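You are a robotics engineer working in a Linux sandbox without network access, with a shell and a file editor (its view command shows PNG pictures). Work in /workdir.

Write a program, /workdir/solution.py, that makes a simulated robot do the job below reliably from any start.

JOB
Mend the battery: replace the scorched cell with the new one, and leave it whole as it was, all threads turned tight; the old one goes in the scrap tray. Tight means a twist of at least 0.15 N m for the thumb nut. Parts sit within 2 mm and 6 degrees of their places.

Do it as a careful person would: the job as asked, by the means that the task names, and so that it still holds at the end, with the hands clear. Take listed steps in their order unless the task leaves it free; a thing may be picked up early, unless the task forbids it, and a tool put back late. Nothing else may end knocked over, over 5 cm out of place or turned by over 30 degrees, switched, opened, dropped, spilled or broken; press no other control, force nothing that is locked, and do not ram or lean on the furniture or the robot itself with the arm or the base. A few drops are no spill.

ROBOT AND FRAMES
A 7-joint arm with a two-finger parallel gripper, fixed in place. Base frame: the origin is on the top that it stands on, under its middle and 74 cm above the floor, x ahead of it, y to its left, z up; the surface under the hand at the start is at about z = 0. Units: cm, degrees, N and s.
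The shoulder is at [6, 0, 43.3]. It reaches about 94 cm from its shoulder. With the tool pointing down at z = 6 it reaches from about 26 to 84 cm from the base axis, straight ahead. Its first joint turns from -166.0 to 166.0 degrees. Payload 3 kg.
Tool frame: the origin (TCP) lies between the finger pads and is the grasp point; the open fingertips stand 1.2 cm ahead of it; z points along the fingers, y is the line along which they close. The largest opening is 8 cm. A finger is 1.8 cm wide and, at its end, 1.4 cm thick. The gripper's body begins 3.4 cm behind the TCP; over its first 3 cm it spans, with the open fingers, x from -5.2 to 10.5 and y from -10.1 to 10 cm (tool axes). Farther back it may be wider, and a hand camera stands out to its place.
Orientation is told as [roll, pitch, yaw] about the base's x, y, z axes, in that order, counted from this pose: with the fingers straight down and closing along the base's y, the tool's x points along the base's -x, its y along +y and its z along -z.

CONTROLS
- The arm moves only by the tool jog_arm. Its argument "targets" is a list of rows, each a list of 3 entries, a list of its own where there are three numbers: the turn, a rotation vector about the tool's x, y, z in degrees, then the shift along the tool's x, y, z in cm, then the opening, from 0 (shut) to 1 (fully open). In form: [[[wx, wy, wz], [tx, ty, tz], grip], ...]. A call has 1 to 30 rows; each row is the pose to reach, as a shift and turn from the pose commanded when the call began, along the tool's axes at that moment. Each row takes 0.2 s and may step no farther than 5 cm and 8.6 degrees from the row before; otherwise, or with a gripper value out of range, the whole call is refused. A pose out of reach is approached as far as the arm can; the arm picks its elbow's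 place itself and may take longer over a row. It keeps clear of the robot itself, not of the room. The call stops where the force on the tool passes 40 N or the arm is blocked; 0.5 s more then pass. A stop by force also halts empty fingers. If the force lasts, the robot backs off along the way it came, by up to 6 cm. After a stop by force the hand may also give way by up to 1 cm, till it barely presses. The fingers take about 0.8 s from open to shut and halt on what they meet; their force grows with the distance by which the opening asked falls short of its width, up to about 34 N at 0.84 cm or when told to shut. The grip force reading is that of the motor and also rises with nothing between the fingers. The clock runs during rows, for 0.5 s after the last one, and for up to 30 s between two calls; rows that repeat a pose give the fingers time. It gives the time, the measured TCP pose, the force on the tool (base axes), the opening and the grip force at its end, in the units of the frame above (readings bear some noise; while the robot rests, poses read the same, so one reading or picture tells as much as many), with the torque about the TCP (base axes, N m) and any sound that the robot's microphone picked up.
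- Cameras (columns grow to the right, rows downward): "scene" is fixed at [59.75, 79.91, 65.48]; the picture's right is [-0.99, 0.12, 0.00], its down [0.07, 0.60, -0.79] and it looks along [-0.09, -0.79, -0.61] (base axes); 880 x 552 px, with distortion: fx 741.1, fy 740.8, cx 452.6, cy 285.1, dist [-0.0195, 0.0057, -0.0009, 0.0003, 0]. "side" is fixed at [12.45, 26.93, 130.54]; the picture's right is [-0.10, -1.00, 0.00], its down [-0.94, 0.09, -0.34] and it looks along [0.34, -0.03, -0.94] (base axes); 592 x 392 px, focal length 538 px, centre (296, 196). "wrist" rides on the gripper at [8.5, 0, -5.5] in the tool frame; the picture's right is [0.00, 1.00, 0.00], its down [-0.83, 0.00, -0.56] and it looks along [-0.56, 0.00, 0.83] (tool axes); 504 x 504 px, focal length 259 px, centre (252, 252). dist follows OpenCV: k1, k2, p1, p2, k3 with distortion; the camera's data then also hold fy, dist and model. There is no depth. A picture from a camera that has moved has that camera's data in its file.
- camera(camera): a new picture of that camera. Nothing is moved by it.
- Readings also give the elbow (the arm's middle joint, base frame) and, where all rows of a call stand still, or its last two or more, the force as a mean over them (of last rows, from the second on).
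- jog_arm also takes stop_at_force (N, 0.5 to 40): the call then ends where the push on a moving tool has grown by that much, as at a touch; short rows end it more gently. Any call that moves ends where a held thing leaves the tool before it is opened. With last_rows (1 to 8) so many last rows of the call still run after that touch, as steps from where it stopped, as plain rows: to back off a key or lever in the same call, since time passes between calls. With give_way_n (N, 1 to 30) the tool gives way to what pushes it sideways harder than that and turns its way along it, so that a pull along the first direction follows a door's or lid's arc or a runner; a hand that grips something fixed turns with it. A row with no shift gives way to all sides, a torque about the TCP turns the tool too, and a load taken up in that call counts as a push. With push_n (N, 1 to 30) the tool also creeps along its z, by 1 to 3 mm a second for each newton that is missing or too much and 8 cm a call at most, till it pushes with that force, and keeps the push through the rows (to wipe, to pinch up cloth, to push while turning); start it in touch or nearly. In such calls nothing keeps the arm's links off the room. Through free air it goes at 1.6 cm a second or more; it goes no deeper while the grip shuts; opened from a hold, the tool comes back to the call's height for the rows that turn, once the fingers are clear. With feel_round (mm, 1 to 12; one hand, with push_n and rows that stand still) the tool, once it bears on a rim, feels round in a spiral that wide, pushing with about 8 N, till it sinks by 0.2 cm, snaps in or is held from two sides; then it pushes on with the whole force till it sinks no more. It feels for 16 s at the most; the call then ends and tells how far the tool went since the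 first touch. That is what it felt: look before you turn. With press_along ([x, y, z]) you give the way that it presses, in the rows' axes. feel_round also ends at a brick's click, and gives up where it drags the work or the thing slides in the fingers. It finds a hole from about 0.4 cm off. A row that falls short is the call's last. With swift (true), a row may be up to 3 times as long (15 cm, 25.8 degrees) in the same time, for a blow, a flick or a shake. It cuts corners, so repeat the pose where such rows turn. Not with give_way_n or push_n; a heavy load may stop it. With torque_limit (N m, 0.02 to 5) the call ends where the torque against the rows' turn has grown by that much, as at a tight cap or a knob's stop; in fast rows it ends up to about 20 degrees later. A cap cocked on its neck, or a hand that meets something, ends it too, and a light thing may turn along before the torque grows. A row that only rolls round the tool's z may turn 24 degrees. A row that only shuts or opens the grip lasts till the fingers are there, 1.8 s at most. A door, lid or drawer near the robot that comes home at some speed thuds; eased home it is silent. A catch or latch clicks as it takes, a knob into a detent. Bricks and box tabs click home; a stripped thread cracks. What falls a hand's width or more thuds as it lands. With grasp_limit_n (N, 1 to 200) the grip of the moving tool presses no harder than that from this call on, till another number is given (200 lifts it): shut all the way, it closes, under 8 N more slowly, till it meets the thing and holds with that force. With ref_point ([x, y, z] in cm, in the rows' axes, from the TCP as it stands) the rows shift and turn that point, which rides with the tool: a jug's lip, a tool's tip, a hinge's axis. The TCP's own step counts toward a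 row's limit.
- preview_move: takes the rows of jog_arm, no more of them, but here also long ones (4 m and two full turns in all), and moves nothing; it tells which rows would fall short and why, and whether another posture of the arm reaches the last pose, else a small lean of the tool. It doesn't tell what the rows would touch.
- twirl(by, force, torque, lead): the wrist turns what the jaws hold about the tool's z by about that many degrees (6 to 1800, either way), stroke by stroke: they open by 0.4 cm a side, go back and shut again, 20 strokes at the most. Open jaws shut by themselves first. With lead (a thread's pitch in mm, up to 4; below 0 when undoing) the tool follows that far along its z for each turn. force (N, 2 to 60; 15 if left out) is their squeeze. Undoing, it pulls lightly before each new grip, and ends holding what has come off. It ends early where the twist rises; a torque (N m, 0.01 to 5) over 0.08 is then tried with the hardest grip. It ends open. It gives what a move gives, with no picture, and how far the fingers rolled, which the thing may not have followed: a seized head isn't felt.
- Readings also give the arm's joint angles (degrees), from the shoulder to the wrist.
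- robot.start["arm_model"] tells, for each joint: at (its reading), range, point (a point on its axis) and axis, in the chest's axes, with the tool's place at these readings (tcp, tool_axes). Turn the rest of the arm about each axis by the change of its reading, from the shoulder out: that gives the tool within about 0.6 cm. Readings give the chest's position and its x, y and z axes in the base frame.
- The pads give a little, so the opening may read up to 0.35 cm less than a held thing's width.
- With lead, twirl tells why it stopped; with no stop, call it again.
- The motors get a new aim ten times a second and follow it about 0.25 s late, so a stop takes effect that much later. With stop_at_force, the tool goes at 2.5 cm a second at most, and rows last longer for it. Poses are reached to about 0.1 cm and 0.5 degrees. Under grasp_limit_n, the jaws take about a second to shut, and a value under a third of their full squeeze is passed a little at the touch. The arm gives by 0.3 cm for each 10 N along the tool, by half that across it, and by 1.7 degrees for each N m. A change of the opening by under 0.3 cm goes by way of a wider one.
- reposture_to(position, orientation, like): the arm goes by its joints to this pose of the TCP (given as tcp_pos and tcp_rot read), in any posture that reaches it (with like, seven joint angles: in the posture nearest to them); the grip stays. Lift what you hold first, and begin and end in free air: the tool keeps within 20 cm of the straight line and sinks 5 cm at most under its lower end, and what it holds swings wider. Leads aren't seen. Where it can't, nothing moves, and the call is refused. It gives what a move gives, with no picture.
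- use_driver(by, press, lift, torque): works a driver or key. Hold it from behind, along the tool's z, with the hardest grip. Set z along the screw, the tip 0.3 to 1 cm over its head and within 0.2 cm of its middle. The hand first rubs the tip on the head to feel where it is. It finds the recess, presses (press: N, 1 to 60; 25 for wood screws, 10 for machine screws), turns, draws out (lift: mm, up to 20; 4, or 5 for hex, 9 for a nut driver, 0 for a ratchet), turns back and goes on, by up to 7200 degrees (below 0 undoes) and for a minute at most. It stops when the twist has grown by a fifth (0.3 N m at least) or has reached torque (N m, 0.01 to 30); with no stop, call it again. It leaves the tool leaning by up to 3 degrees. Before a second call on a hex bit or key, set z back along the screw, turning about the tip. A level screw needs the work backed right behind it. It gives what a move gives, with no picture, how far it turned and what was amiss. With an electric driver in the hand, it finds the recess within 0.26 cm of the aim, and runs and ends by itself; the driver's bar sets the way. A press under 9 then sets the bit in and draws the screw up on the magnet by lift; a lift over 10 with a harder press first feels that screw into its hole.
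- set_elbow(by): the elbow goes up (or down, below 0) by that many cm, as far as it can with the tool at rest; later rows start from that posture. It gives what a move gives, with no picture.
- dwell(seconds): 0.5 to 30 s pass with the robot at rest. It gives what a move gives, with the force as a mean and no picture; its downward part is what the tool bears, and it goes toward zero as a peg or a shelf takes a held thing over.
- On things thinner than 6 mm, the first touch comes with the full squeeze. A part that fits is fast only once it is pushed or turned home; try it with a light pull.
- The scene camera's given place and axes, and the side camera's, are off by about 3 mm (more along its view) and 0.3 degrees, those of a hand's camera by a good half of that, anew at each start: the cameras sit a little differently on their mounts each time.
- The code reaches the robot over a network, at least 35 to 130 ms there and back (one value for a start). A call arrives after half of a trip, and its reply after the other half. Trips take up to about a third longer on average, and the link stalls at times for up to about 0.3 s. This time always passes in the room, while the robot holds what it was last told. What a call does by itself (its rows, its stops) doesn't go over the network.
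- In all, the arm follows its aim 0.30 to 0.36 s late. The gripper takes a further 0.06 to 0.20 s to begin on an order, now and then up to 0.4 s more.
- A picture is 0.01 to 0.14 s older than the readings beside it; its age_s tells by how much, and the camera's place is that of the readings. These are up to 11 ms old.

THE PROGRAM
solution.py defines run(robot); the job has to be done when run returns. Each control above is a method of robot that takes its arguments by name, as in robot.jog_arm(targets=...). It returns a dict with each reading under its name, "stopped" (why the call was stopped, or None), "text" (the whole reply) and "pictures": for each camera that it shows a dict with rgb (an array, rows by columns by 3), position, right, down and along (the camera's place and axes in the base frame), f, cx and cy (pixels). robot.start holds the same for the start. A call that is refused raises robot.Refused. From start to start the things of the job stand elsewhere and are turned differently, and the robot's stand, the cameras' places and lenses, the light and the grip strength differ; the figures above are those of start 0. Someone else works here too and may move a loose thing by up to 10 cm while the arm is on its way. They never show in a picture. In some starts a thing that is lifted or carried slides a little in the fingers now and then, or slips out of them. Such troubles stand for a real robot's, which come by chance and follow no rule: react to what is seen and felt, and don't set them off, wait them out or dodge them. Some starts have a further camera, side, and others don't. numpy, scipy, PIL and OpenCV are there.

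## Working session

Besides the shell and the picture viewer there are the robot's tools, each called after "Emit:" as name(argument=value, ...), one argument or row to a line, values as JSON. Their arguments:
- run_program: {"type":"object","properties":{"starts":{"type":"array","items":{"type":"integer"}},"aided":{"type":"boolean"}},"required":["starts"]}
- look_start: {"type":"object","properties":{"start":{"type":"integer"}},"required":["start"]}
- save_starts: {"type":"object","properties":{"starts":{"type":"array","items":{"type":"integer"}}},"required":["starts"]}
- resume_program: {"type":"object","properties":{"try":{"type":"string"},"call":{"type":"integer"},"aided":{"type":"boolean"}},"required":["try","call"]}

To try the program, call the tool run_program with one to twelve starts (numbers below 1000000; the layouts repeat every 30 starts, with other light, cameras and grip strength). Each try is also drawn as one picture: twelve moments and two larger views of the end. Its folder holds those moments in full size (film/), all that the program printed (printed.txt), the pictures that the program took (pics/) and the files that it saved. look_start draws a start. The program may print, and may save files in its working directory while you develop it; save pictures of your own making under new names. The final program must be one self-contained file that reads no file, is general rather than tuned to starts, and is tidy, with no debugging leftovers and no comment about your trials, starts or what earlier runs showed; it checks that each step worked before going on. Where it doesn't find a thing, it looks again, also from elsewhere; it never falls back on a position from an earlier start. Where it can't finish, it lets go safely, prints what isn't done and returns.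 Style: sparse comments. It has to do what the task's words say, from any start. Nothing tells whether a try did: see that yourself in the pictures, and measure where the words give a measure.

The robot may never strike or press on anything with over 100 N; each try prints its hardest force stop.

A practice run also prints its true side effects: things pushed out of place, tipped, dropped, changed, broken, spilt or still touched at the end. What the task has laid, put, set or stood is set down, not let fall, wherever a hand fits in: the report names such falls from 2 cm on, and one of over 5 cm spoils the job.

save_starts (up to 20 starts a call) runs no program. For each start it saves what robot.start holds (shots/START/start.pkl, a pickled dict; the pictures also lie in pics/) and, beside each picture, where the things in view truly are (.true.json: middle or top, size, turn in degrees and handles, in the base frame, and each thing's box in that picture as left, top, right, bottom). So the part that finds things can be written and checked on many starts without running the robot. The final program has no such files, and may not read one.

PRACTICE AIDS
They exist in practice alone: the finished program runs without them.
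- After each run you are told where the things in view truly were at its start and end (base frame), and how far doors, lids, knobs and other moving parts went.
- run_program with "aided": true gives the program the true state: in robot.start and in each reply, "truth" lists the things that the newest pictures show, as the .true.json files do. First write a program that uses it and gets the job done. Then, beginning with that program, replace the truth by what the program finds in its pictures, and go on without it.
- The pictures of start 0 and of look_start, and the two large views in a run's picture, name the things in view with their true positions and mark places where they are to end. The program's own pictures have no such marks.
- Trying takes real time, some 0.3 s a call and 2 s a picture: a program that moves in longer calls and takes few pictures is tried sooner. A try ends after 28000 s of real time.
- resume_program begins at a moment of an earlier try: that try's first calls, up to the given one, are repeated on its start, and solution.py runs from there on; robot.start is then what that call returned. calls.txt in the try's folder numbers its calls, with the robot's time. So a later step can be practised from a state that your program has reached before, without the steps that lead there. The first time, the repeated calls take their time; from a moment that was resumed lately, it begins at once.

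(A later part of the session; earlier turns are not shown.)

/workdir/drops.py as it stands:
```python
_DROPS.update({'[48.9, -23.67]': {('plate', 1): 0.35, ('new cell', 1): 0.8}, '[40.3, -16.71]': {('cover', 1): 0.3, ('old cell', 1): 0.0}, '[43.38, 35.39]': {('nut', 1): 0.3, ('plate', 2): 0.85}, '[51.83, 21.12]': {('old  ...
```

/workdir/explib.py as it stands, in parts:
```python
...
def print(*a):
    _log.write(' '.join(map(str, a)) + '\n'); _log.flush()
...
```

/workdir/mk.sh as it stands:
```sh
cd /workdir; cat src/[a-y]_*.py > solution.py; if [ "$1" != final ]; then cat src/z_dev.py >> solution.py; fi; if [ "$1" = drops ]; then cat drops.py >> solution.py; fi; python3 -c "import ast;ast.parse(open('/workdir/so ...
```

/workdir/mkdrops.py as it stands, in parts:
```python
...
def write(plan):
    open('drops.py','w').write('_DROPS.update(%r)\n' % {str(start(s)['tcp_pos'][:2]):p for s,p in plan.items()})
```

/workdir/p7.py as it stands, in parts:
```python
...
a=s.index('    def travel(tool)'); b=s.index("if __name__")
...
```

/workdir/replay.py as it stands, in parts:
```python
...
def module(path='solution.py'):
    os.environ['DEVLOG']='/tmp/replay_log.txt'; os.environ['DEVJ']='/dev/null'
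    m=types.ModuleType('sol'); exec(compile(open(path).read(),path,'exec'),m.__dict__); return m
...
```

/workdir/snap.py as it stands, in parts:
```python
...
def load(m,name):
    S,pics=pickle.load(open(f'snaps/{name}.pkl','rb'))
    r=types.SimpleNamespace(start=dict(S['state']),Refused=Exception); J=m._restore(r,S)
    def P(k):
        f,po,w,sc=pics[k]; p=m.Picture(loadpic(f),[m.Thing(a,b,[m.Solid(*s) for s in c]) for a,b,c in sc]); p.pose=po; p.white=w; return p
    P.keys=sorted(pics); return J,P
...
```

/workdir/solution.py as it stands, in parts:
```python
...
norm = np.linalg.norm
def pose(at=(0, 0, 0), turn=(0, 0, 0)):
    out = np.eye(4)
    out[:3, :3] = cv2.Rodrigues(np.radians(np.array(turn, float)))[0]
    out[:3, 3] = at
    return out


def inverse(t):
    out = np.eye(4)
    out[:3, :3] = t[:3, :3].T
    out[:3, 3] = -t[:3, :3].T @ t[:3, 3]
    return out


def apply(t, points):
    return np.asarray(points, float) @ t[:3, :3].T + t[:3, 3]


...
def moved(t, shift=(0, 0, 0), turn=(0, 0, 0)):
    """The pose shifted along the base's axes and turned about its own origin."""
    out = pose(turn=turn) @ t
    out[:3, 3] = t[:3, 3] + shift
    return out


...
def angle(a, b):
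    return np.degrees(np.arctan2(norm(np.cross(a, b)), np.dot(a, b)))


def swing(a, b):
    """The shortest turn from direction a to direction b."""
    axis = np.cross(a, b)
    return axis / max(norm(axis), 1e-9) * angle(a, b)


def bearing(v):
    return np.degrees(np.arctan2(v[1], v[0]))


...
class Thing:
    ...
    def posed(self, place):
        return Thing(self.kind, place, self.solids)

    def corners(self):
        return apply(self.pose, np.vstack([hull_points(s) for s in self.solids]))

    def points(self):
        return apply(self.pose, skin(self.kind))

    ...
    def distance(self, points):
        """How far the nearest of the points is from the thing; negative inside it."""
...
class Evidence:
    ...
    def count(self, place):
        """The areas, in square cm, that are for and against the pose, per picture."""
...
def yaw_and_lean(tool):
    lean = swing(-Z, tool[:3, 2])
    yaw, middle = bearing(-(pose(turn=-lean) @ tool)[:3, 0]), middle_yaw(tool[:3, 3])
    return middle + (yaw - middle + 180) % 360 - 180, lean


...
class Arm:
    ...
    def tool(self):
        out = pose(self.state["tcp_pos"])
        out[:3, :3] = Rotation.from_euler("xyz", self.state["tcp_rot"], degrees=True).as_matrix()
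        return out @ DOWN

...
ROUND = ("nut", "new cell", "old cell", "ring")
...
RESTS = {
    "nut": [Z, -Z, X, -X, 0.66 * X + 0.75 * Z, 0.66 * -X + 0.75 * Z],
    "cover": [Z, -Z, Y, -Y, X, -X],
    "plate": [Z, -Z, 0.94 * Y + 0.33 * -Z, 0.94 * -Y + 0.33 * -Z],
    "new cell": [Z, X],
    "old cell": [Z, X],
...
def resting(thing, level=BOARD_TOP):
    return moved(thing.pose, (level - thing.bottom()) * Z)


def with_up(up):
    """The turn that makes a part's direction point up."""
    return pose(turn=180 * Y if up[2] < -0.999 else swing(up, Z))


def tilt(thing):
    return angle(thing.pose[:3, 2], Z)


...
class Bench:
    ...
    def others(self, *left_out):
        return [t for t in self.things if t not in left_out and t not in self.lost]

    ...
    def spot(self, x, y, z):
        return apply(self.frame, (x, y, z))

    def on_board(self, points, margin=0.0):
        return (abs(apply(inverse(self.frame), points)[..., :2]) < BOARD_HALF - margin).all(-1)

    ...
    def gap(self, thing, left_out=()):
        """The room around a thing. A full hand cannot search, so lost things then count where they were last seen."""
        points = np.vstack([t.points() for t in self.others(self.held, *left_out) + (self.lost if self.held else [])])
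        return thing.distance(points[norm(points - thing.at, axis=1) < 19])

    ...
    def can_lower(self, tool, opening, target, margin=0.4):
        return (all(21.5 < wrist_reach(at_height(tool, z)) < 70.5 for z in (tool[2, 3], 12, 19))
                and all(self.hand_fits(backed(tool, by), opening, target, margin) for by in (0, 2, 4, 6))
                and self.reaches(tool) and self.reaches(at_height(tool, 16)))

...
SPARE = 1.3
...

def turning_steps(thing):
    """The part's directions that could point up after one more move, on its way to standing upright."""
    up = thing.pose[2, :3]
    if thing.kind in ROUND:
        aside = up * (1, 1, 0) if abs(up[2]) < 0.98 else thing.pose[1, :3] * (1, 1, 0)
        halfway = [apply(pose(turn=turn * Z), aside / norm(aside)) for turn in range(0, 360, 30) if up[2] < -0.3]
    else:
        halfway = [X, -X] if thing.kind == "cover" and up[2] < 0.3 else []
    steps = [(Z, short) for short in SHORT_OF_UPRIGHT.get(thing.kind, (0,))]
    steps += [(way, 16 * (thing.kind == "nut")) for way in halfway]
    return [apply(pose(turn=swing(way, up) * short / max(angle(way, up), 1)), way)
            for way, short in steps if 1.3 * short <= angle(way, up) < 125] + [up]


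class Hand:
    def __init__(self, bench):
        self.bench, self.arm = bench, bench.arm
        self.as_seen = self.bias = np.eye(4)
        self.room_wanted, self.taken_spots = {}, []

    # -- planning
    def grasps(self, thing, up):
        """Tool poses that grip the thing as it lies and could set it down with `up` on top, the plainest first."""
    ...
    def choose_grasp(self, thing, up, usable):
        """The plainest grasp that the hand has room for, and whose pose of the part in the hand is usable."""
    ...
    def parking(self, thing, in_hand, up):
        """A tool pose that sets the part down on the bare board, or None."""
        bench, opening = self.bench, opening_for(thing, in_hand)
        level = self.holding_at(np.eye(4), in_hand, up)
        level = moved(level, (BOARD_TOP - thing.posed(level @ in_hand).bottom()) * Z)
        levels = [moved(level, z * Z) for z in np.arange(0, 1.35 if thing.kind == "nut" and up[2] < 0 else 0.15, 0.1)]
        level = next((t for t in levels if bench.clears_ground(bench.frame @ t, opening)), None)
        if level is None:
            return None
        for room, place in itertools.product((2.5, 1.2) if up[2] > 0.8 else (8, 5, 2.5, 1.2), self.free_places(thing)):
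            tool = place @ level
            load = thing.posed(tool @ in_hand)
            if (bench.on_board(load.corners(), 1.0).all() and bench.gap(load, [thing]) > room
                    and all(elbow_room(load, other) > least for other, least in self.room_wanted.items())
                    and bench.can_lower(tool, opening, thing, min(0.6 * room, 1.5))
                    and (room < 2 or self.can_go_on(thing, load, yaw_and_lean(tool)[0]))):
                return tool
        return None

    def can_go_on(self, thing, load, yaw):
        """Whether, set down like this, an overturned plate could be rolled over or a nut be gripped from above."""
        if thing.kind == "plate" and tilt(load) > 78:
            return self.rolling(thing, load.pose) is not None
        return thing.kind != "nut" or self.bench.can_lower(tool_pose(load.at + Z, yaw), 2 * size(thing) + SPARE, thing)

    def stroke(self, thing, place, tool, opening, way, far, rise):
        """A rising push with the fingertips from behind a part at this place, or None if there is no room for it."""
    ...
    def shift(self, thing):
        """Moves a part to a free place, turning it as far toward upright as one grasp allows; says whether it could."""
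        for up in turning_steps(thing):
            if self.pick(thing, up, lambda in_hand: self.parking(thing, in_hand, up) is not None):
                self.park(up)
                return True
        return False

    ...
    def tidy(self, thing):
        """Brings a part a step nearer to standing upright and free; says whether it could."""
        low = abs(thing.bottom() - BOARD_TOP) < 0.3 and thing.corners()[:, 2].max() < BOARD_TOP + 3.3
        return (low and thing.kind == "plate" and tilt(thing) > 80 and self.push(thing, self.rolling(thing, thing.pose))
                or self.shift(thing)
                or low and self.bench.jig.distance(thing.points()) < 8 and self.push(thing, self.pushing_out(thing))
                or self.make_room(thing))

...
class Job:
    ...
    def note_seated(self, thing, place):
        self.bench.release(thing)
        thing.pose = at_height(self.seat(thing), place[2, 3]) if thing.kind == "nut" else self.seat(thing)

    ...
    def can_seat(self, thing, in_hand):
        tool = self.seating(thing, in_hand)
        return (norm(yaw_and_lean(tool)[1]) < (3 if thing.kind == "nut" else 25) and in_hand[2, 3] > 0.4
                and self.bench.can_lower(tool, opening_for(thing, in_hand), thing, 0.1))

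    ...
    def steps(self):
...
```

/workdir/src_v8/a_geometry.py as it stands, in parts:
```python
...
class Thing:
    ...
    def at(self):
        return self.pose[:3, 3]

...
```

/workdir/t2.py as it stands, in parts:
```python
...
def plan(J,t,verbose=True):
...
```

```bash
cd /workdir && nproc && python3 snap.py 046_start72237:376:lying & cd /workdir && python3 snap.py 046_start66103:300:l13 & cd /workdir && python3 snap.py 046_start73259:270:l29 & cd /workdir && python3 snap.py 045_start55116:270:l6 &
cd /workdir && bash mk.sh && cp solution.py dev_old.py && python3 - <<'EOF'
import glob
def rep(old,new):
    hits=[p for p in glob.glob('src/[a-y]_*.py') if old in open(p).read()]
    assert len(hits)==1,(hits,old)
    s=open(hits[0]).read(); assert s.count(old)==1
    open(hits[0],'w').write(s.replace(old,new))
rep('''def turning_steps(thing):
''','''def lies_like(a, b):
    axes = (2,) if a.kind in ROUND else (0, 2)
    return a.kind == b.kind and norm(a.at - b.at) < 6 and all(angle(a.pose[:3, i], b.pose[:3, i]) < 30 for i in axes)


def turning_steps(thing):
''')
rep('''        self.room_wanted, self.taken_spots = {}, []
''','''        self.room_wanted, self.taken_spots, self.left_poses = {}, [], []
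''')
rep('''        if level is None:
            return None
        for room, place''','''        if level is None:
            return None
        onward = self.onward_grasps(thing.posed(bench.frame @ level @ in_hand))
        for room, place''')
rep('''            if (bench.on_board(load.corners(), 1.0).all() and bench.gap(load, [thing]) > room
''','''            if (bench.on_board(load.corners(), 1.0).all() and bench.gap(load, [thing]) > room
                    and not any(lies_like(load, earlier) for earlier in self.left_poses if room > 2)
''')
rep('''self.can_go_on(thing, load, yaw_and_lean(tool)[0]))):''','''self.can_go_on(thing, load, yaw_and_lean(tool)[0], onward))):''')
rep('''    def can_go_on(self, thing, load, yaw):
        """Whether, set down like this, an overturned plate could be rolled over or a nut be gripped from above."""
''','''    def onward_grasps(self, load):
        """The plainest grasps, in its own frame, that would turn a lying cell or cover on toward upright."""
        ups = turning_steps(load)[:-1] if load.kind in ("new cell", "cover") and tilt(load) > 45 else []
        return [grasp._replace(tool=inverse(load.pose) @ grasp.tool)
                for up in ups[:2] for grasp in self.grasps(load, up)[:6]]

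    def can_go_on(self, thing, load, yaw, onward):
        """Whether, set down like this, a part could be turned on, a plate be rolled over or a nut be gripped."""
        if onward:
            return any(self.bench.can_lower(load.pose @ g.tool, g.grip.width + SPARE, thing, 1.0) for g in onward)
''')
rep('''        for up in turning_steps(thing):
            if self.pick(''','''        self.left_poses.append(thing.posed(thing.pose))
        for up in turning_steps(thing):
            if self.pick(''')
EOF
bash mk.sh && cp solution.py dev_new.py; cp final_045.py solution.py
cat > plan.py <<'EOF'
"""kinematic trial of the recovery planner: python plan.py module kind n seed"""
import sys,time
from snap import *
from multiprocessing import Pool
path,kind,n,seed=sys.argv[1],sys.argv[2],int(sys.argv[3]),int(sys.argv[4])
def one(i):
    m=module(path); rng=np.random.default_rng(seed*1000+i); name=['lying','l13','l29','l6'][i%4]
    J,_=load(m,name); b,h,a=J.bench,J.hand,J.arm; b.lost=[]
    t={'new cell':b.new_cell,'cover':b.cover,'plate':J.plate,'nut':b.nuts[0]}[kind]
    if t not in b.loose: b.loose.append(t)
    if kind!='new cell': J.note_seated(b.new_cell,None)
    if not(kind=='new cell' and i==0 and seed==0):
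      while True:
        ups=m.RESTS[kind][1:] + ([-m.Z, m.X, m.X] if kind=='new cell' else [m.Z]); up=ups[rng.integers(len(ups))]
        t.pose=m.resting(t.posed(m.pose(b.spot(rng.uniform(-22,22),rng.uniform(-13,13),0),rng.uniform(0,360)*m.Z)@m.with_up(up)))
        if b.gap(t,[t])>0.1 and min(o.distance(t.points()) for o in b.others(t))>0.1 and b.on_board(t.corners()).all(): break
    desc=f"{name} {m.apply(m.inverse(b.frame),t.at)[:2].round(0)} up {t.pose[:3,2].round(1)}"; steps=[]
    def pick(thing,up=m.Z,usable=lambda ih:True):
        g=h.choose_grasp(thing,up,usable)
        if g is None: return False
        b.held,b.in_hand,a.aim=thing,m.inverse(g.tool)@thing.pose,g.tool; return True
    def park(up=m.Z):
        th=b.held; tool=h.parking(th,b.in_hand,up); th.pose=tool@b.in_hand; b.held=None
        if m.angle(up,m.Z)<67 and th.kind in m.SHORT_OF_UPRIGHT and m.angle(up,old_up[0])>5: th.pose=m.moved(th.pose,turn=m.swing(th.pose[:3,2],m.Z))
        th.pose=m.resting(th); steps.append(f"{'' if th is t else th.kind+':'}{m.tilt(th):.0f}")
    def push(thing,stroke):
        if stroke is None: return False
        d=(stroke.path[-1]-stroke.path[0])[:3,3]*(1,1,0)
        thing.pose=m.moved(thing.pose,0.85*d)
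        if stroke.opening: thing.pose=m.resting(thing.posed(m.pose(thing.at,m.bearing(thing.pose[:3,0])*m.Z)))
        steps.append('roll' if stroke.opening else 'push'); return True
    h.pick,h.park,h.push=pick,park,push; t0=time.process_time(); res='LOOP'; old_up=[None]
    for k in range(10):
        old_up[0]=t.pose[2,:3].copy()
        if pick(t,m.Z,lambda ih:J.can_seat(t,ih)): res='ok'; break
        if not h.tidy(t): res='STUCK'; break
    return res,len(steps),f"{i} {desc} {res} {steps} {time.process_time()-t0:.0f}s"
if __name__=='__main__':
    R=Pool(int(os.environ.get('NP',4))).map(one,range(n),1)
    print(path,kind,{r:sum(x[0]==r for x in R) for r in('ok','LOOP','STUCK')},'steps',np.bincount([x[1] for x in R if x[0]=='ok']),'slowest',max(int(x[2].split()[-1][:-1]) for x in R))
    for x in R:
        if x[0]!='ok' or x[1]>3: print('  ',x[2])
EOF
wait; ls snaps | tr '\n' ' '; nproc
```

```text
2
cling.pkl l13.pkl l29.pkl l6.pkl lying.pkl s21.pkl s23.pkl s24.pkl s25.pkl s26a.pkl s26b.pkl s26c.pkl s28.pkl s29.pkl t0.pkl t22.pkl t8.pkl 2
```

```bash
cd /workdir && export OMP_NUM_THREADS=1 OPENBLAS_NUM_THREADS=1; time timeout 560 python3 plan.py dev_new.py "new cell" 48 0
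```

```text
real	9m20.014s
user	0m0.111s
sys	0m0.039s
```

```bash
cd /workdir && pkill -f plan.py; export OMP_NUM_THREADS=1 OPENBLAS_NUM_THREADS=1; python3 - <<'EOF'
s=open('plan.py').read()
s=s.replace("R=Pool(int(os.environ.get('NP',4))).map(one,range(n),1)","""R=[]
    with open(f'/tmp/plan_{path}_{kind.replace(" ","")}.txt','w') as f:
        for x in Pool(2).imap_unordered(one,range(n)): R.append(x); print(x[2],file=f,flush=True)""")
open('plan.py','w').write(s)
EOF
timeout 200 python3 plan.py dev_new.py "new cell" 48 0; pkill -f "plan.py dev_new"; cat /tmp/plan_dev_new.py_newcell.txt
```

```text
0 lying [ 8. -9.] up [ 0.7  0.7 -0. ] ok ['90', '0'] 6s
```

```bash
cd /workdir && ls && cat plan.py && diff -r src src_v8; pgrep -af plan.py; nproc
```

```text
cases
cidx.py
cl.py
col.py
crop.py
dev.py
dev_new.py
dev_old.py
drops.py
ed.py
ev.sh
explib.py
final_028.py
final_031.py
final_033.py
final_045.py
held.py
hv.py
ih.txt
jn.py
lg.sh
lint.py
mk.sh
mkdrops.py
mkres.py
mont.py
mv.py
o0.txt
o1.txt
p1.py
p2.py
p3.py
p4.py
p5.py
p6.py
p7.py
p8.py
pics
plan.py
probe.py
probe_base.py
replay.py
runs
shallow.py
shots
snap.py
snaps
solution.py
src
src_v1
src_v2
src_v3
src_v4
src_v5
src_v6
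src_v7
src_v8
start0
t1.py
t10.py
t11.py
t12.py
t13.py
t14.py
t15.py
t16.py
t17.py
t18.py
t2.py
t3.py
t4.py
t5.py
t6.py
t7.py
t8.py
t9.py
util.py
view
"""kinematic trial of the recovery planner: python plan.py module kind n seed"""
import sys,time
from snap import *
from multiprocessing import Pool
path,kind,n,seed=sys.argv[1],sys.argv[2],int(sys.argv[3]),int(sys.argv[4])
def one(i):
    m=module(path); rng=np.random.default_rng(seed*1000+i); name=['lying','l13','l29','l6'][i%4]
    J,_=load(m,name); b,h,a=J.bench,J.hand,J.arm; b.lost=[]
    t={'new cell':b.new_cell,'cover':b.cover,'plate':J.plate,'nut':b.nuts[0]}[kind]
    if t not in b.loose: b.loose.append(t)
    if kind!='new cell': J.note_seated(b.new_cell,None)
    if not(kind=='new cell' and i==0 and seed==0):
      while True:
        ups=m.RESTS[kind][1:] + ([-m.Z, m.X, m.X] if kind=='new cell' else [m.Z]); up=ups[rng.integers(len(ups))]
        t.pose=m.resting(t.posed(m.pose(b.spot(rng.uniform(-22,22),rng.uniform(-13,13),0),rng.uniform(0,360)*m.Z)@m.with_up(up)))
        if b.gap(t,[t])>0.1 and min(o.distance(t.points()) for o in b.others(t))>0.1 and b.on_board(t.corners()).all(): break
    desc=f"{name} {m.apply(m.inverse(b.frame),t.at)[:2].round(0)} up {t.pose[:3,2].round(1)}"; steps=[]
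    def pick(thing,up=m.Z,usable=lambda ih:True):
        g=h.choose_grasp(thing,up,usable)
        if g is None: return False
        b.held,b.in_hand,a.aim=thing,m.inverse(g.tool)@thing.pose,g.tool; return True
    def park(up=m.Z):
        th=b.held; tool=h.parking(th,b.in_hand,up); th.pose=tool@b.in_hand; b.held=None
        if m.angle(up,m.Z)<67 and th.kind in m.SHORT_OF_UPRIGHT and m.angle(up,old_up[0])>5: th.pose=m.moved(th.pose,turn=m.swing(th.pose[:3,2],m.Z))
        th.pose=m.resting(th); steps.append(f"{'' if th is t else th.kind+':'}{m.tilt(th):.0f}")
    def push(thing,stroke):
        if stroke is None: return False
        d=(stroke.path[-1]-stroke.path[0])[:3,3]*(1,1,0)
        thing.pose=m.moved(thing.pose,0.85*d)
        if stroke.opening: thing.pose=m.resting(thing.posed(m.pose(thing.at,m.bearing(thing.pose[:3,0])*m.Z)))
        steps.append('roll' if stroke.opening else 'push'); return True
    h.pick,h.park,h.push=pick,park,push; t0=time.process_time(); res='LOOP'; old_up=[None]
    for k in range(10):
        old_up[0]=t.pose[2,:3].copy()
        if pick(t,m.Z,lambda ih:J.can_seat(t,ih)): res='ok'; break
        if not h.tidy(t): res='STUCK'; break
    return res,len(steps),f"{i} {desc} {res} {steps} {time.process_time()-t0:.0f}s"
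if __name__=='__main__':
    R=[]
    with open(f'/tmp/plan_{path}_{kind.replace(" ","")}.txt','w') as f:
        for x in Pool(2).imap_unordered(one,range(n)): R.append(x); print(x[2],file=f,flush=True)
    print(path,kind,{r:sum(x[0]==r for x in R) for r in('ok','LOOP','STUCK')},'steps',np.bincount([x[1] for x in R if x[0]=='ok']),'slowest',max(int(x[2].split()[-1][:-1]) for x in R))
    for x in R:
        if x[0]!='ok' or x[1]>3: print('  ',x[2])
diff -r src/e_hand.py src_v8/e_hand.py
47,51d46
< def lies_like(a, b):
<     axes = (2,) if a.kind in ROUND else (0, 2)
<     return a.kind == b.kind and norm(a.at - b.at) < 6 and all(angle(a.pose[:3, i], b.pose[:3, i]) < 30 for i in axes)
< 
< 
70c65
<         self.room_wanted, self.taken_spots, self.left_poses = {}, [], []
---
>         self.room_wanted, self.taken_spots = {}, []
145d139
<         onward = self.onward_grasps(thing.posed(bench.frame @ level @ in_hand))
150d143
<                     and not any(lies_like(load, earlier) for earlier in self.left_poses if room > 2)
153c146
<                     and (room < 2 or self.can_go_on(thing, load, yaw_and_lean(tool)[0], onward))):
---
>                     and (room < 2 or self.can_go_on(thing, load, yaw_and_lean(tool)[0]))):
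157,166c150,151
<     def onward_grasps(self, load):
<         """The plainest grasps, in its own frame, that would turn a lying cell or cover on toward upright."""
<         ups = turning_steps(load)[:-1] if load.kind in ("new cell", "cover") and tilt(load) > 45 else []
<         return [grasp._replace(tool=inverse(load.pose) @ grasp.tool)
<                 for up in ups[:2] for grasp in self.grasps(load, up)[:6]]
< 
<     def can_go_on(self, thing, load, yaw, onward):
<         """Whether, set down like this, a part could be turned on, a plate be rolled over or a nut be gripped."""
<         if onward:
<             return any(self.bench.can_lower(load.pose @ g.tool, g.grip.width + SPARE, thing, 1.0) for g in onward)
---
>     def can_go_on(self, thing, load, yaw):
>         """Whether, set down like this, an overturned plate could be rolled over or a nut be gripped from above."""
387d371
<         self.left_poses.append(thing.posed(thing.pose))
2
```

```bash
cd /workdir && cat src/e_hand.py
```

```text
# ---------------------------------------------------------------- picking and placing

Grip = namedtuple("Grip", "cost at across width depth toe")
Grasp = namedtuple("Grasp", "cost tool grip")
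Stroke = namedtuple("Stroke", "opening path")

# Where to grip a part, in its own frame. `depth` is how far that point lies ahead of the TCP, and
# `toe` how far the fingertips must stay above the part's lowest point.
BY_ENDS = Grip(60, (0, 0, 0), Z, 6.5, 0.35, 0.15)
GRIPS = {
    "nut": [Grip(0, (0, 0, 0.235), Y, 2.25, 0.485, 0.13)],
    "new cell": [Grip(5 * (2.6 - z), (0, 0, z), Y, 1.82, 0.35, 0.15) for z in (2.6, 1.3, 0, -1.3, -2.6)] + [BY_ENDS],
    "old cell": [Grip(cost, (0, 0, z), Y, 1.82, 0.35, 0.15) for cost, z in enumerate((2.6, 0, -2.6))] + [BY_ENDS],
    "plate": [Grip(0, (0, 0, 0.6), Y, 1.6, 0.82, 0.33), Grip(30, (0, 0, 0.6), X, 2.8, 0.82, 0.33),
              Grip(40, (0, 0, 1.2), X, 2.8, 0.55, 0.33)]
    + [Grip(50, (0, y, 0.52), Z, 1.3, 0.8, 0.15) for y in (-0.4, 0.4)]
    + [Grip(60 + abs(x), (x, 0, 0), Y, 2.4, 0.7, 0.55) for x in (0, -3, 3, -6, 6)],
    "cover": [Grip(3 * abs(x) + 8 * (2 - z), (x, 0, z), Y, 3.8, 0.3, 0.3)
              for x in (0, -2, 2, -4, 4, -6, 6) for z in (2, -2)]
    + [Grip(0, (x, y, 0), Z, 6.5, 0.3, 0.3) for x in (-6.9, 6.9) for y in (-1.3, 1.3)],
}
SPARE = 1.3
# Near the board the hand cannot lean far; set down so far short of upright, a part tips the rest of the way.
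SHORT_OF_UPRIGHT = {"nut": (0, 25, 52), "plate": (0, 20, 50, 65)}
SINKING, BETWEEN_PADS = (0.02, 0.02, 0.6, 0.2, 0.3, 0.2), (0.3, 0.04, 0.3, 0.5, 6, 0.7)


def first_of(options):
    return next((option for option in options if option is not None), None)


def on_rim(thing, grip):
    return thing.kind in ROUND and not grip.across[2]


def opening_for(thing, in_hand):
    """How wide the fingers open to let go of a part that is held like this."""
    grip = min(GRIPS[thing.kind], key=lambda g: norm(apply(in_hand, g.at)) - 9 * abs(in_hand[1, :3] @ g.across))
    return grip.width + SPARE


def elbow_room(part, thing):
    """How much room a part leaves the hand at another thing; the taller it is, the less."""
    return part.distance(thing.points()) - 1.2 * np.ptp(part.corners()[:, 2])


def lies_like(a, b):
    axes = (2,) if a.kind in ROUND else (0, 2)
    return a.kind == b.kind and norm(a.at - b.at) < 6 and all(angle(a.pose[:3, i], b.pose[:3, i]) < 30 for i in axes)


def turning_steps(thing):
    """The part's directions that could point up after one more move, on its way to standing upright."""
    up = thing.pose[2, :3]
    if thing.kind in ROUND:
        aside = up * (1, 1, 0) if abs(up[2]) < 0.98 else thing.pose[1, :3] * (1, 1, 0)
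        halfway = [apply(pose(turn=turn * Z), aside / norm(aside)) for turn in range(0, 360, 30) if up[2] < -0.3]
    else:
        halfway = [X, -X] if thing.kind == "cover" and up[2] < 0.3 else []
    steps = [(Z, short) for short in SHORT_OF_UPRIGHT.get(thing.kind, (0,))]
    steps += [(way, 16 * (thing.kind == "nut")) for way in halfway]
    return [apply(pose(turn=swing(way, up) * short / max(angle(way, up), 1)), way)
            for way, short in steps if 1.3 * short <= angle(way, up) < 125] + [up]


class Hand:
    def __init__(self, bench):
        self.bench, self.arm = bench, bench.arm
        self.as_seen = self.bias = np.eye(4)
        self.room_wanted, self.taken_spots, self.left_poses = {}, [], []

    # -- planning

    def grasps(self, thing, up):
        """Tool poses that grip the thing as it lies and could set it down with `up` on top, the plainest first."""
        bench, out = self.bench, []
        sky, bottom, points = thing.pose[2, :3], thing.bottom(), thing.points()
        spins = bearing(sky if abs(sky[2]) < 0.99 else bench.frame[:3, 0] @ thing.pose[:3, :3]) + np.arange(0, 360, 15)
        for grip, spin in [(g, spin) for g in GRIPS[thing.kind] for spin in (spins if on_rim(thing, g) else (0, 180))]:
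            frame = pose(grip.at, swing(Y, grip.across)) @ pose(turn=spin * Z)
            hand, shut = hand_shape(grip.width + SPARE), hand_shape(grip.width + 0.3)[:6]
            for pitch in range(0, 360, 5 if thing.kind == "nut" else 10) if abs(frame[:3, 1] @ sky) < 0.6 else ():
                local = frame @ pose(turn=pitch * Y) @ DOWN @ pose(-grip.depth * Z)
                now, later = angle(-local[:3, 2], sky), angle(-local[:3, 2], up)
                if now > 52 or later > 72:
                    continue
                tool = thing.pose @ local
                lift = max(0, bottom + grip.toe - Thing("hand", tool, hand[:6]).bottom())
                tool = moved(tool, lift * Z)
                fingers, body = (Thing("hand", tool, part) for part in (hand[:6] + shut, hand[6:]))
                if lift < 0.8 and fingers.distance(points) > 0.05 and body.distance(points) > 0.4:
                    cost = grip.cost + max(now, 0.8 * later) + abs(yaw_and_lean(tool)[0] - bench.yaw) / 20
                    out.append(Grasp(cost + 30 * abs(tool[2, 1]), tool, grip))
        return sorted(out, key=lambda grasp: grasp.cost)

    def choose_grasp(self, thing, up, usable):
        """The plainest grasp that the hand has room for, and whose pose of the part in the hand is usable."""
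        bench, grasps = self.bench, self.grasps(thing, up)
        for margin in (0.7, 0.3, 0.12) if thing in bench.loose else (0.2,):
            for grasp in list(grasps):
                if bench.can_lower(grasp.tool, grasp.grip.width + SPARE, thing, margin):
                    if usable(inverse(grasp.tool) @ thing.pose):
                        return grasp
                    grasps = [other for other in grasps if other is not grasp]
        return None

    def free_places(self, thing):
        """Poses on the board, the handiest first: near, in easy reach, and with little under the way there."""
        bench, out = self.bench, []
        turned = min(yaw_and_lean(self.arm.aim)[0] - bench.yaw, 90)
        clutter = cKDTree(np.vstack([t.points()[:, :2] for t in bench.others(thing)]))
        spine = apply(thing.pose, np.outer(np.linspace(-1, 1, 5), thing.solids[0].half * X))
        for x, y in itertools.product(np.arange(-28, 29, 2.0), np.arange(-13.5, 14, 1.5)):
            at = bench.spot(x, y, 0)
            reach, way = norm((at - SHOULDER)[:2]), (at - thing.at)[:2]
            if not 35 < reach < 75 or abs(x) < 11 and abs(y) < 7:
                continue
            below = clutter.query(spine[:, :2] + np.linspace(0, 1, 12)[:, None, None] * way, distance_upper_bound=2)[0]
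            cost = norm(way) * (1 + size(thing) / 3 * np.mean(below.min(1) < 2))
            cost += 3 * max(0, 44 - reach, reach - 68) + max(0, abs(y) - 10)
            # The nuts go behind the pack and the cover to one side, which leaves the front to the plate.
            in_front = y * bench.front > 0
            cost += 5 * (in_front == (thing.kind == "nut")) + 22 * (in_front and thing.kind != "plate" and abs(x) < 11)
            cost += 60 * any(norm((at - spot)[:2]) < 7 for spot in self.taken_spots)
            if thing is not bench.new_cell:
                cost += 1.5 * max(0, 14.25 - norm((at - bench.new_cell.at)[:2]))
            out += [(cost + abs(turn - turned) * (1 + size(thing)) / 90, x, y, turn) for turn in (0, 90, -90, 180)]
        return [bench.frame @ pose((x, y, 0), turn * Z) for _, x, y, turn in sorted(out)]

    @staticmethod
    def holding_at(place, in_hand, up=Z):
        """The tool pose that holds a part at a place with `up` on top, the hand turned as the place is."""
        tool = with_up(up) @ inverse(in_hand)
        return place @ pose(turn=-yaw_and_lean(tool)[0] * Z) @ tool

    def parking(self, thing, in_hand, up):
        """A tool pose that sets the part down on the bare board, or None."""
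        bench, opening = self.bench, opening_for(thing, in_hand)
        level = self.holding_at(np.eye(4), in_hand, up)
        level = moved(level, (BOARD_TOP - thing.posed(level @ in_hand).bottom()) * Z)
        levels = [moved(level, z * Z) for z in np.arange(0, 1.35 if thing.kind == "nut" and up[2] < 0 else 0.15, 0.1)]
        level = next((t for t in levels if bench.clears_ground(bench.frame @ t, opening)), None)
        if level is None:
            return None
        onward = self.onward_grasps(thing.posed(bench.frame @ level @ in_hand))
        for room, place in itertools.product((2.5, 1.2) if up[2] > 0.8 else (8, 5, 2.5, 1.2), self.free_places(thing)):
            tool = place @ level
            load = thing.posed(tool @ in_hand)
            if (bench.on_board(load.corners(), 1.0).all() and bench.gap(load, [thing]) > room
                    and not any(lies_like(load, earlier) for earlier in self.left_poses if room > 2)
                    and all(elbow_room(load, other) > least for other, least in self.room_wanted.items())
                    and bench.can_lower(tool, opening, thing, min(0.6 * room, 1.5))
                    and (room < 2 or self.can_go_on(thing, load, yaw_and_lean(tool)[0], onward))):
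                return tool
        return None

    def onward_grasps(self, load):
        """The plainest grasps, in its own frame, that would turn a lying cell or cover on toward upright."""
        ups = turning_steps(load)[:-1] if load.kind in ("new cell", "cover") and tilt(load) > 45 else []
        return [grasp._replace(tool=inverse(load.pose) @ grasp.tool)
                for up in ups[:2] for grasp in self.grasps(load, up)[:6]]

    def can_go_on(self, thing, load, yaw, onward):
        """Whether, set down like this, a part could be turned on, a plate be rolled over or a nut be gripped."""
        if onward:
            return any(self.bench.can_lower(load.pose @ g.tool, g.grip.width + SPARE, thing, 1.0) for g in onward)
        if thing.kind == "plate" and tilt(load) > 78:
            return self.rolling(thing, load.pose) is not None
        return thing.kind != "nut" or self.bench.can_lower(tool_pose(load.at + Z, yaw), 2 * size(thing) + SPARE, thing)

    def stroke(self, thing, place, tool, opening, way, far, rise):
        """A rising push with the fingertips from behind a part at this place, or None if there is no room for it."""
        bench, lying = self.bench, thing.posed(place)
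        while Thing("hand", tool, hand_shape(opening)[:6]).distance(lying.points()) < 0.4:
            tool = moved(tool, -0.1 * way)
        path = [moved(tool, by * way + up * rise * Z) for by, up in ((0, 0), (2.5, 0.65), (0.65 * far, 0.85), (far, 1))]
        pushed = [thing.posed(moved(place, share * far * way)) for share in (0.25, 0.5, 0.75, 1)]
        room = min(0.5, bench.gap(lying, [thing]) - 0.1)
        if (all(bench.on_board(t.corners()).all() and bench.gap(t, [thing]) > room for t in pushed)
                and all(bench.can_lower(t, opening, thing, 0.2) for t in path)):
            return Stroke(opening, path)
        return None

    def rolling(self, plate, place):
        """A stroke against a long edge that rolls the overturned plate face up, or None."""
        across, low = np.cross(Z, place[:3, 0]), at_height(place, BOARD_TOP + 1.4)[:3, 3]
        return first_of(self.stroke(plate, place, tool_pose(low, bearing(way) + turn), 4.5, way, 7.5, 1.7)
                        for way in (across, -across) if way @ place[:3, 2] < 0.3 for turn in (0, 180))

    def pushing_out(self, thing):
        """A stroke that moves a part away from beside the pack, or None. An overhanging finger would wedge it."""
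        bench, top = self.bench, thing.corners()[:, 2].max()
        along, out = (bench.frame[:3, :2] * np.sign(apply(inverse(bench.frame), thing.at)[:2])).T
        ways = [np.cos(aside) * out + np.sin(aside) * along for aside in np.radians((0, 30, -30, 60, 88))]
        length = thing.pose[:3, thing.solids[0].half.argmax()]
        if abs(length[2]) < 0.1:
            ways.insert(3, length * np.copysign(1, length @ along))
        tools = [tool_pose(thing.at, bearing(out) + turn, lean * np.cross(Z, out)) @ pose(-1.2 * Z)
                 for turn, lean in ((180, 0), (0, 0), (180, 20), (0, 25), (0, 38))]
        starts = [(resting(Thing("hand", tool, hand_shape(0)[:6]), z), min(top - z - 0.2, 1))
                  for z in (BOARD_TOP + 0.2, JIG_TOP + 0.25) if z < top - 0.4 for tool in tools]
        return first_of(self.stroke(thing, thing.pose, tool, 0, way, far, rise)
                        for way in ways for far in (9, 5) for tool, rise in starts if tool[:3, 2] @ way > -0.05)

    # -- picking

    def reach_for(self, thing, up=Z, usable=lambda in_hand: True):
        """Looks at the thing again and brings the open fingers round it. Returns the grasp, if there is one."""
        arm, bench = self.arm, self.bench
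        for looks_left in (3, 2, 1, 0):
            bench.find_lost()
            grasp = self.choose_grasp(thing, up, usable)
            if grasp is None:
                return None
            above = backed(grasp.tool, 3.5)
            bench.travel(at_height(above, max(OVER_PACK, above[2, 3])))
            pictures = [bench.look()]
            if not (looks_left and bench.recheck(pictures + [bench.look("scene")])):
                break
        relative = inverse(thing.pose) @ grasp.tool
        arm.jaws(grasp.grip.width + SPARE)
        arm.move(above)
        pictures.append(bench.look())
        place, quality = refine(thing, pictures, bench.others(thing), FLAT, spans=(12, 7, 4, 2.5, 2))
        if thing not in bench.loose:
            place = place if norm(place[:3, 3] - thing.at) < 0.2 else thing.pose
        elif quality < least_quality(thing) or bench.evidence(thing, pictures[1:]).share(place) < 0.55:
            bench.lose(thing)
            raise Setback("it is not where it was")
        thing.pose, tool = place, place @ relative
        if thing.kind == "new cell" and tilt(thing) < 20 and bench.polarity * white_ring(thing, pictures) < -0.5:
            thing.pose = place @ pose(turn=180 * X)
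            raise Setback("it stands on its head")
        arm.move(backed(tool, 2.8))
        if not any(arm.creep(backed(tool, 0.1), 4) for _ in range(2)):
            if arm.tool[2, 3] > tool[2, 3] + 0.3:
                if thing in bench.loose:
                    bench.lose(thing)
                raise Setback("the hand met something on its way down")
            tool = at_height(tool, arm.tool[2, 3] + 0.05)
        arm.settle(tool)
        return grasp

    def pick(self, thing, up=Z, usable=lambda in_hand: True):
        """Grips the thing and lifts it clear; says whether there was a way to."""
        grasp = self.reach_for(thing, up, usable)
        if grasp is None:
            return False
        self.arm.jaws(0)
        self.take(thing, grasp.grip)
        self.lift()
        return True

    def take(self, thing, grip):
        """Notes how a thing that has just been gripped sits in the hand."""
        arm, bench = self.arm, self.bench
        if not -0.45 < arm.opening - grip.width < 0.2:
            arm.jaws(max(arm.opening, grip.width + SPARE))
            bench.lose(thing)
            raise Setback("the fingers did not close on it")
        arm.grip, arm.held_width, bench.held = 0.0, arm.opening, thing
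        between = inverse(arm.tool) @ thing.pose @ pose(grip.at)
        if on_rim(thing, grip):
            squared = swing(between[:3, 2], between[:3, 2] * (1, 0, 1))
        else:
            across = between[:3, :3] @ grip.across
            squared = swing(across, across * Y)
        bench.in_hand = moved(between, -between[1, 3] * Y, squared) @ inverse(pose(grip.at))
        thing.pose = arm.tool @ bench.in_hand
        place, quality = refine(thing, [bench.look()], bench.others(thing), BETWEEN_PADS, arm.tool[:3, :3])
        if quality < 0.6 or thing.kind == "old cell":
            place = thing.pose
        self.as_seen = inverse(arm.tool) @ place
        # One view judges a small round part's distance poorly, so for these only changes of the view count.
        if thing.kind not in ROUND or norm(place[:3, 3] - thing.at) > 0.45:
            bench.in_hand = self.as_seen
        self.bias = bench.in_hand @ inverse(self.as_seen)
        if thing not in bench.loose:
            bench.loose.append(thing)

    def check_load(self):
        """Looks whether the held thing has slid between the pads, and takes the plainest motion that explains it."""
        bench, tool = self.bench, self.arm.tool
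        picture, others = bench.look(), bench.others(bench.held)
        seen, evidence = bench.held.posed(tool @ self.as_seen), bench.evidence(bench.held, [picture])
        across = tool[:3, 1]
        level = np.cross(Z, across) / norm(across[:2])
        frame = np.column_stack([level, across, np.cross(level, across)])
        moves = [(0.4 * frame[:, 2], 0 * Z), (0.4 * level, 0 * Z), (0 * Z, 5 * across)]
        _, best = refine(seen, [picture], others, (0.004, 0.004, 0.004, 0.03, 0.03, 0.03), spans=(2, 2))
        for spread, ways in ((SINKING, 1), (BETWEEN_PADS, 3)):
            _, far = evidence.climb(seen.pose, moves[:ways])
            place, quality = max((refine(seen.posed(start), [picture], others, spread, frame, wide + (7, 4, 2.5, 2))
                                  for start, wide in ((seen.pose, ()), (seen.pose, (24, 16, 10)), (far, (16, 10)))),
                                 key=lambda fit: fit[1])
            if quality > max(best + 0.12, 0.58):
                self.as_seen = inverse(tool) @ place
                bench.in_hand = self.bias @ self.as_seen
            best = max(best, quality)
        bench.held.pose = tool @ bench.in_hand
        return picture

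    def lift(self):
        """Draws the load straight up, gently, till it is off the ground and off the pack."""
        arm, bench = self.arm, self.bench
        load = bench.held.posed(arm.tool @ bench.in_hand)
        height = 1.5
        while height < 12 and bench.gap(load.posed(moved(load.pose, height * Z))) < 0.9:
            height += 0.5
        top = moved(arm.aim, height * Z)
        if not any(arm.creep(top, force) for force in (6, 9, 12, 12)):
            raise Setback("it sticks")

    # -- placing

    def set_down(self, planner):
        """Carries the load to the tool pose that the planner gives, feels for the ground and lets go."""
        arm, bench = self.arm, self.bench
        tool, planned, heights = None, None, []
        for _ in range(10):
            pictures = [self.check_load(), bench.look("scene")]
            changed = bench.recheck(pictures) | bench.glimpse_lost(pictures)
            if tool is None or changed or abs(apply(planned - bench.in_hand, skin(bench.held.kind))).max() > 0.4:
                planned, tool = bench.in_hand, planner(bench.in_hand)
                if tool is None:
                    raise Setback("there is no room to set it down")
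                heights = [max(tool[2, 3] + 5, 13), tool[2, 3] + 2.5]
                if norm((tool - arm.aim)[:2, 3]) < 1.5:
                    del heights[0]
            if not heights:
                break
            bench.travel(at_height(tool, heights.pop(0)))
        else:
            raise Setback("things do not stay where they were")
        if arm.creep(moved(tool, 0.5 * Z), 3) or arm.creep(moved(tool, 0.5 * Z), 3):
            leeway = Thing("hand", tool, hand_shape(0)[6:]).bottom() - BOARD_TOP - 0.3
            arm.creep(moved(tool, -min(1.0, leeway) * Z), 2.5, 0.12)
        if arm.tool[2, 3] > tool[2, 3] + min(1.6, size(bench.held)):
            self.taken_spots.append(apply(tool, bench.in_hand[:3, 3]))
            raise Setback("something is in the way")
        self.check_load()
        self.let_go()

    def let_go(self):
        arm, bench = self.arm, self.bench
        thing, bench.held = bench.held, None
        arm.jaws(arm.opening + (SPARE if arm.held_width else 0.4))
        if thing and thing.kind not in ROUND:
            self.rock_free(thing)
        self.rise()

    def rock_free(self, thing):
        """A flat face can cling to an open pad: rocks the hand till the part stays behind as the hand rises."""
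        arm, bench = self.arm, self.bench
        low, others = arm.aim, bench.others(thing)

        def shows_at(tool, picture):
            return max(refine(thing.posed(tool @ pose(side * SPARE / 2 * Y) @ bench.in_hand), [picture], others,
                              (0.05, 0.05, 0.05, 0.5, 0.5, 0.5))[1] for side in (-1, 0, 1))

        for roll in (3.5, 6, 9):
            arm.creep(min((low @ pose(turn=side * roll * Y) for side in (1, -1)), key=lambda tool: tool[2, 2]), 6)
            arm.creep(backed(low, 0.8), 6)
            view = bench.look()
            if shows_at(arm.tool, view) < max(0.55, shows_at(low, view) + 0.1):
                return
            arm.creep(low, 3)
        bench.lose(thing)
        raise Setback("it clings to a finger")

    def rise(self):
        arm = self.arm
        arm.creep(backed(arm.aim, 2.5), 6)
        if arm.aim[2, 3] < OVER_PACK:
            arm.move(at_height(arm.aim, OVER_PACK))

    def park(self, up=Z):
        thing = self.bench.held
        self.set_down(lambda in_hand: self.parking(thing, in_hand, up))
        askew = swing(thing.pose[:3, :3] @ up, Z)
        thing.pose = resting(thing.posed(moved(thing.pose, turn=askew)))
        if max(norm(askew), angle(up, Z), norm(yaw_and_lean(self.arm.aim)[1])) > 7:
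            self.bench.lose(thing)

    def shift(self, thing):
        """Moves a part to a free place, turning it as far toward upright as one grasp allows; says whether it could."""
        self.left_poses.append(thing.posed(thing.pose))
        for up in turning_steps(thing):
            if self.pick(thing, up, lambda in_hand: self.parking(thing, in_hand, up) is not None):
                self.park(up)
                return True
        return False

    def push(self, thing, stroke):
        """Makes the stroke, if there is one, and says so."""
        arm = self.arm
        if stroke is None:
            return False
        self.bench.travel(at_height(stroke.path[0], OVER_PACK))
        arm.jaws(stroke.opening)
        arm.move(moved(stroke.path[0], 3 * Z))
        self.bench.lose(thing)
        for tool in stroke.path:
            if not any(arm.creep(tool, 4, 0.3) for _ in range(2)):
                break
        self.rise()
        return True

    def make_room(self, thing):
        """Moves a loose part away from beside the thing; says whether it could."""
        room = {part: elbow_room(part, thing) for part in self.bench.loose if part is not thing and part.kind in GRIPS}
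        try:
            for part, least in itertools.product(sorted(room, key=room.get), (4, -2)):
                self.room_wanted = {thing: least}
                if room[part] < least - 0.5 and self.shift(part):
                    return True
            return False
        finally:
            self.room_wanted = {}

    def tidy(self, thing):
        """Brings a part a step nearer to standing upright and free; says whether it could."""
        low = abs(thing.bottom() - BOARD_TOP) < 0.3 and thing.corners()[:, 2].max() < BOARD_TOP + 3.3
        return (low and thing.kind == "plate" and tilt(thing) > 80 and self.push(thing, self.rolling(thing, thing.pose))
                or self.shift(thing)
                or low and self.bench.jig.distance(thing.points()) < 8 and self.push(thing, self.pushing_out(thing))
                or self.make_room(thing))

    def recover(self):
        """Gets the hand free again after a setback."""
        arm, bench = self.arm, self.bench
        if bench.held and not arm.held_width:
            bench.held.pose = arm.tool @ bench.in_hand
            bench.lose(bench.held)
            bench.held = None
            arm.call("dwell", seconds=3)
        if bench.held:
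            self.lift()
            self.check_load()
            rests = turning_steps(bench.held) + RESTS[bench.held.kind]
            self.park(next((up for up in rests if self.parking(bench.held, bench.in_hand, up) is not None), Z))
        else:
            self.rise()

    def give_up(self):
        """Lets go of any load safely and lifts the hand away."""
        arm = self.arm
        for _ in range(3):
            with suppress(Setback):
                self.recover()
                break
        with suppress(Setback):
            if self.bench.held:
                arm.creep(at_height(arm.aim, 1.5), 3, 0.3)
                self.let_go()
        with suppress(Setback):
            arm.move(at_height(arm.aim, max(28, arm.aim[2, 3])))
```

```bash
cd /workdir && cat snap.py && cat > prof.py <<'EOF'
import sys, faulthandler
sys.argv=['plan.py',sys.argv[1],sys.argv[2],'4','0',sys.argv[3]]
faulthandler.dump_traceback_later(40,repeat=False,exit=True)
import plan
print(plan.one(int(sys.argv[5])))
EOF
OMP_NUM_THREADS=1 python3 prof.py dev_new.py "new cell" 1
```

```text
"""snapshots of a replayed job that can be loaded into any version of the program"""
from replay import *
import pickle
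def dump_state(m,J):
    b=J.bench; idx=lambda t: None if t is None else b.things.index(t)
    return dict(things=[(t.kind,t.pose.tolist()) for t in b.things], frame=b.frame.tolist(), errors={k:v.tolist() for k,v in b.errors.items()},
        whites={k:np.asarray(v).tolist() for k,v in b.whites.items()}, polarity=b.polarity, loose=[idx(t) for t in b.loose], lost=[idx(t) for t in b.lost],
        named={k:idx(getattr(b,k)) for k in('tray','new_cell')}, plate=idx(J.plate), old=idx(J.old_cell), cells=[idx(c) for c in J.cells],
        seats={idx(k):float(v) for k,v in J.seats.items()}, arm_model=J.arm.robot.start['arm_model'], cams=b.fixed_cameras,
        scene=np.asarray(J.arm.robot.start['pictures']['scene']['position']).tolist(), chest=J.arm.robot.start['chest position'],
        state={k:v for k,v in J.arm.state.items() if k not in('pictures','truth')})
def take(folder,upto,name,npics=40):
    m,J,P=replay(folder,upto); pics={}
    for k in sorted(P)[-npics:]:
        f,po,w,sc=dict.__getitem__(P,k); pics[k]=(f,po,w,[(t.kind,t.pose,[tuple(s) for s in t.solids]) for t in sc])
    os.makedirs('snaps',exist_ok=True); pickle.dump((dump_state(m,J),pics),open(f'snaps/{name}.pkl','wb'))
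def load(m,name):
    S,pics=pickle.load(open(f'snaps/{name}.pkl','rb'))
    r=types.SimpleNamespace(start=dict(S['state']),Refused=Exception); J=m._restore(r,S)
    def P(k):
        f,po,w,sc=pics[k]; p=m.Picture(loadpic(f),[m.Thing(a,b,[m.Solid(*s) for s in c]) for a,b,c in sc]); p.pose=po; p.white=w; return p
    P.keys=sorted(pics); return J,P
if __name__=='__main__':
    for a in sys.argv[1:]:
        f,u,n=a.split(':'); take('runs/'+f,int(u),n)Timeout (0:00:40)!
Thread 0x00007f7a882ae780 (most recent call first):
  File "dev_new.py", line 576 in backed
  File "dev_new.py", line 909 in <genexpr>
  File "dev_new.py", line 909 in can_lower
  File "dev_new.py", line 1252 in choose_grasp
  File "/workdir/plan.py", line 19 in pick
  File "dev_new.py", line 1540 in shift
  File "dev_new.py", line 1576 in tidy
  File "/workdir/plan.py", line 36 in one
  File "/workdir/prof.py", line 5 in <module>
```

```bash
cd /workdir && cat > t19.py <<'EOF'
from snap import *
import time
m=module('dev_new.py'); J,_=load(m,'l13'); b,h,a=J.bench,J.hand,J.arm; b.lost=[]
t=b.new_cell
if t not in b.loose: b.loose.append(t)
t.pose=m.resting(t.posed(m.pose(b.spot(2,-12,0),0*m.Z)@m.with_up(-m.Z)))
print('frame',b.frame[:3,3],b.yaw,b.front,'cell',t.at)
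for o in b.things: print(o.kind,m.apply(m.inverse(b.frame),o.at).round(1))
for up in m.turning_steps(t):
    t0=time.time(); G=h.grasps(t,up); ok=[g for g in G if b.can_lower(g.tool,g.grip.width+m.SPARE,t,0.12)]
    pk=[h.parking(t,m.inverse(g.tool)@t.pose,up) is not None for g in ok]
    print(up.round(2),len(G),len(ok),sum(pk),[(round(m.angle(-g.tool[:3,2],m.Z)),g.grip.at[2]) for g in ok[:40:5]],round(time.time()-t0,1))
EOF
OMP_NUM_THREADS=1 python3 t19.py; sed -n 870,895p dev_new.py
```

```text
Still running in the background as job /tmp/bash_jobs.1000/ff926f7c60f8 (pid 11798).
```

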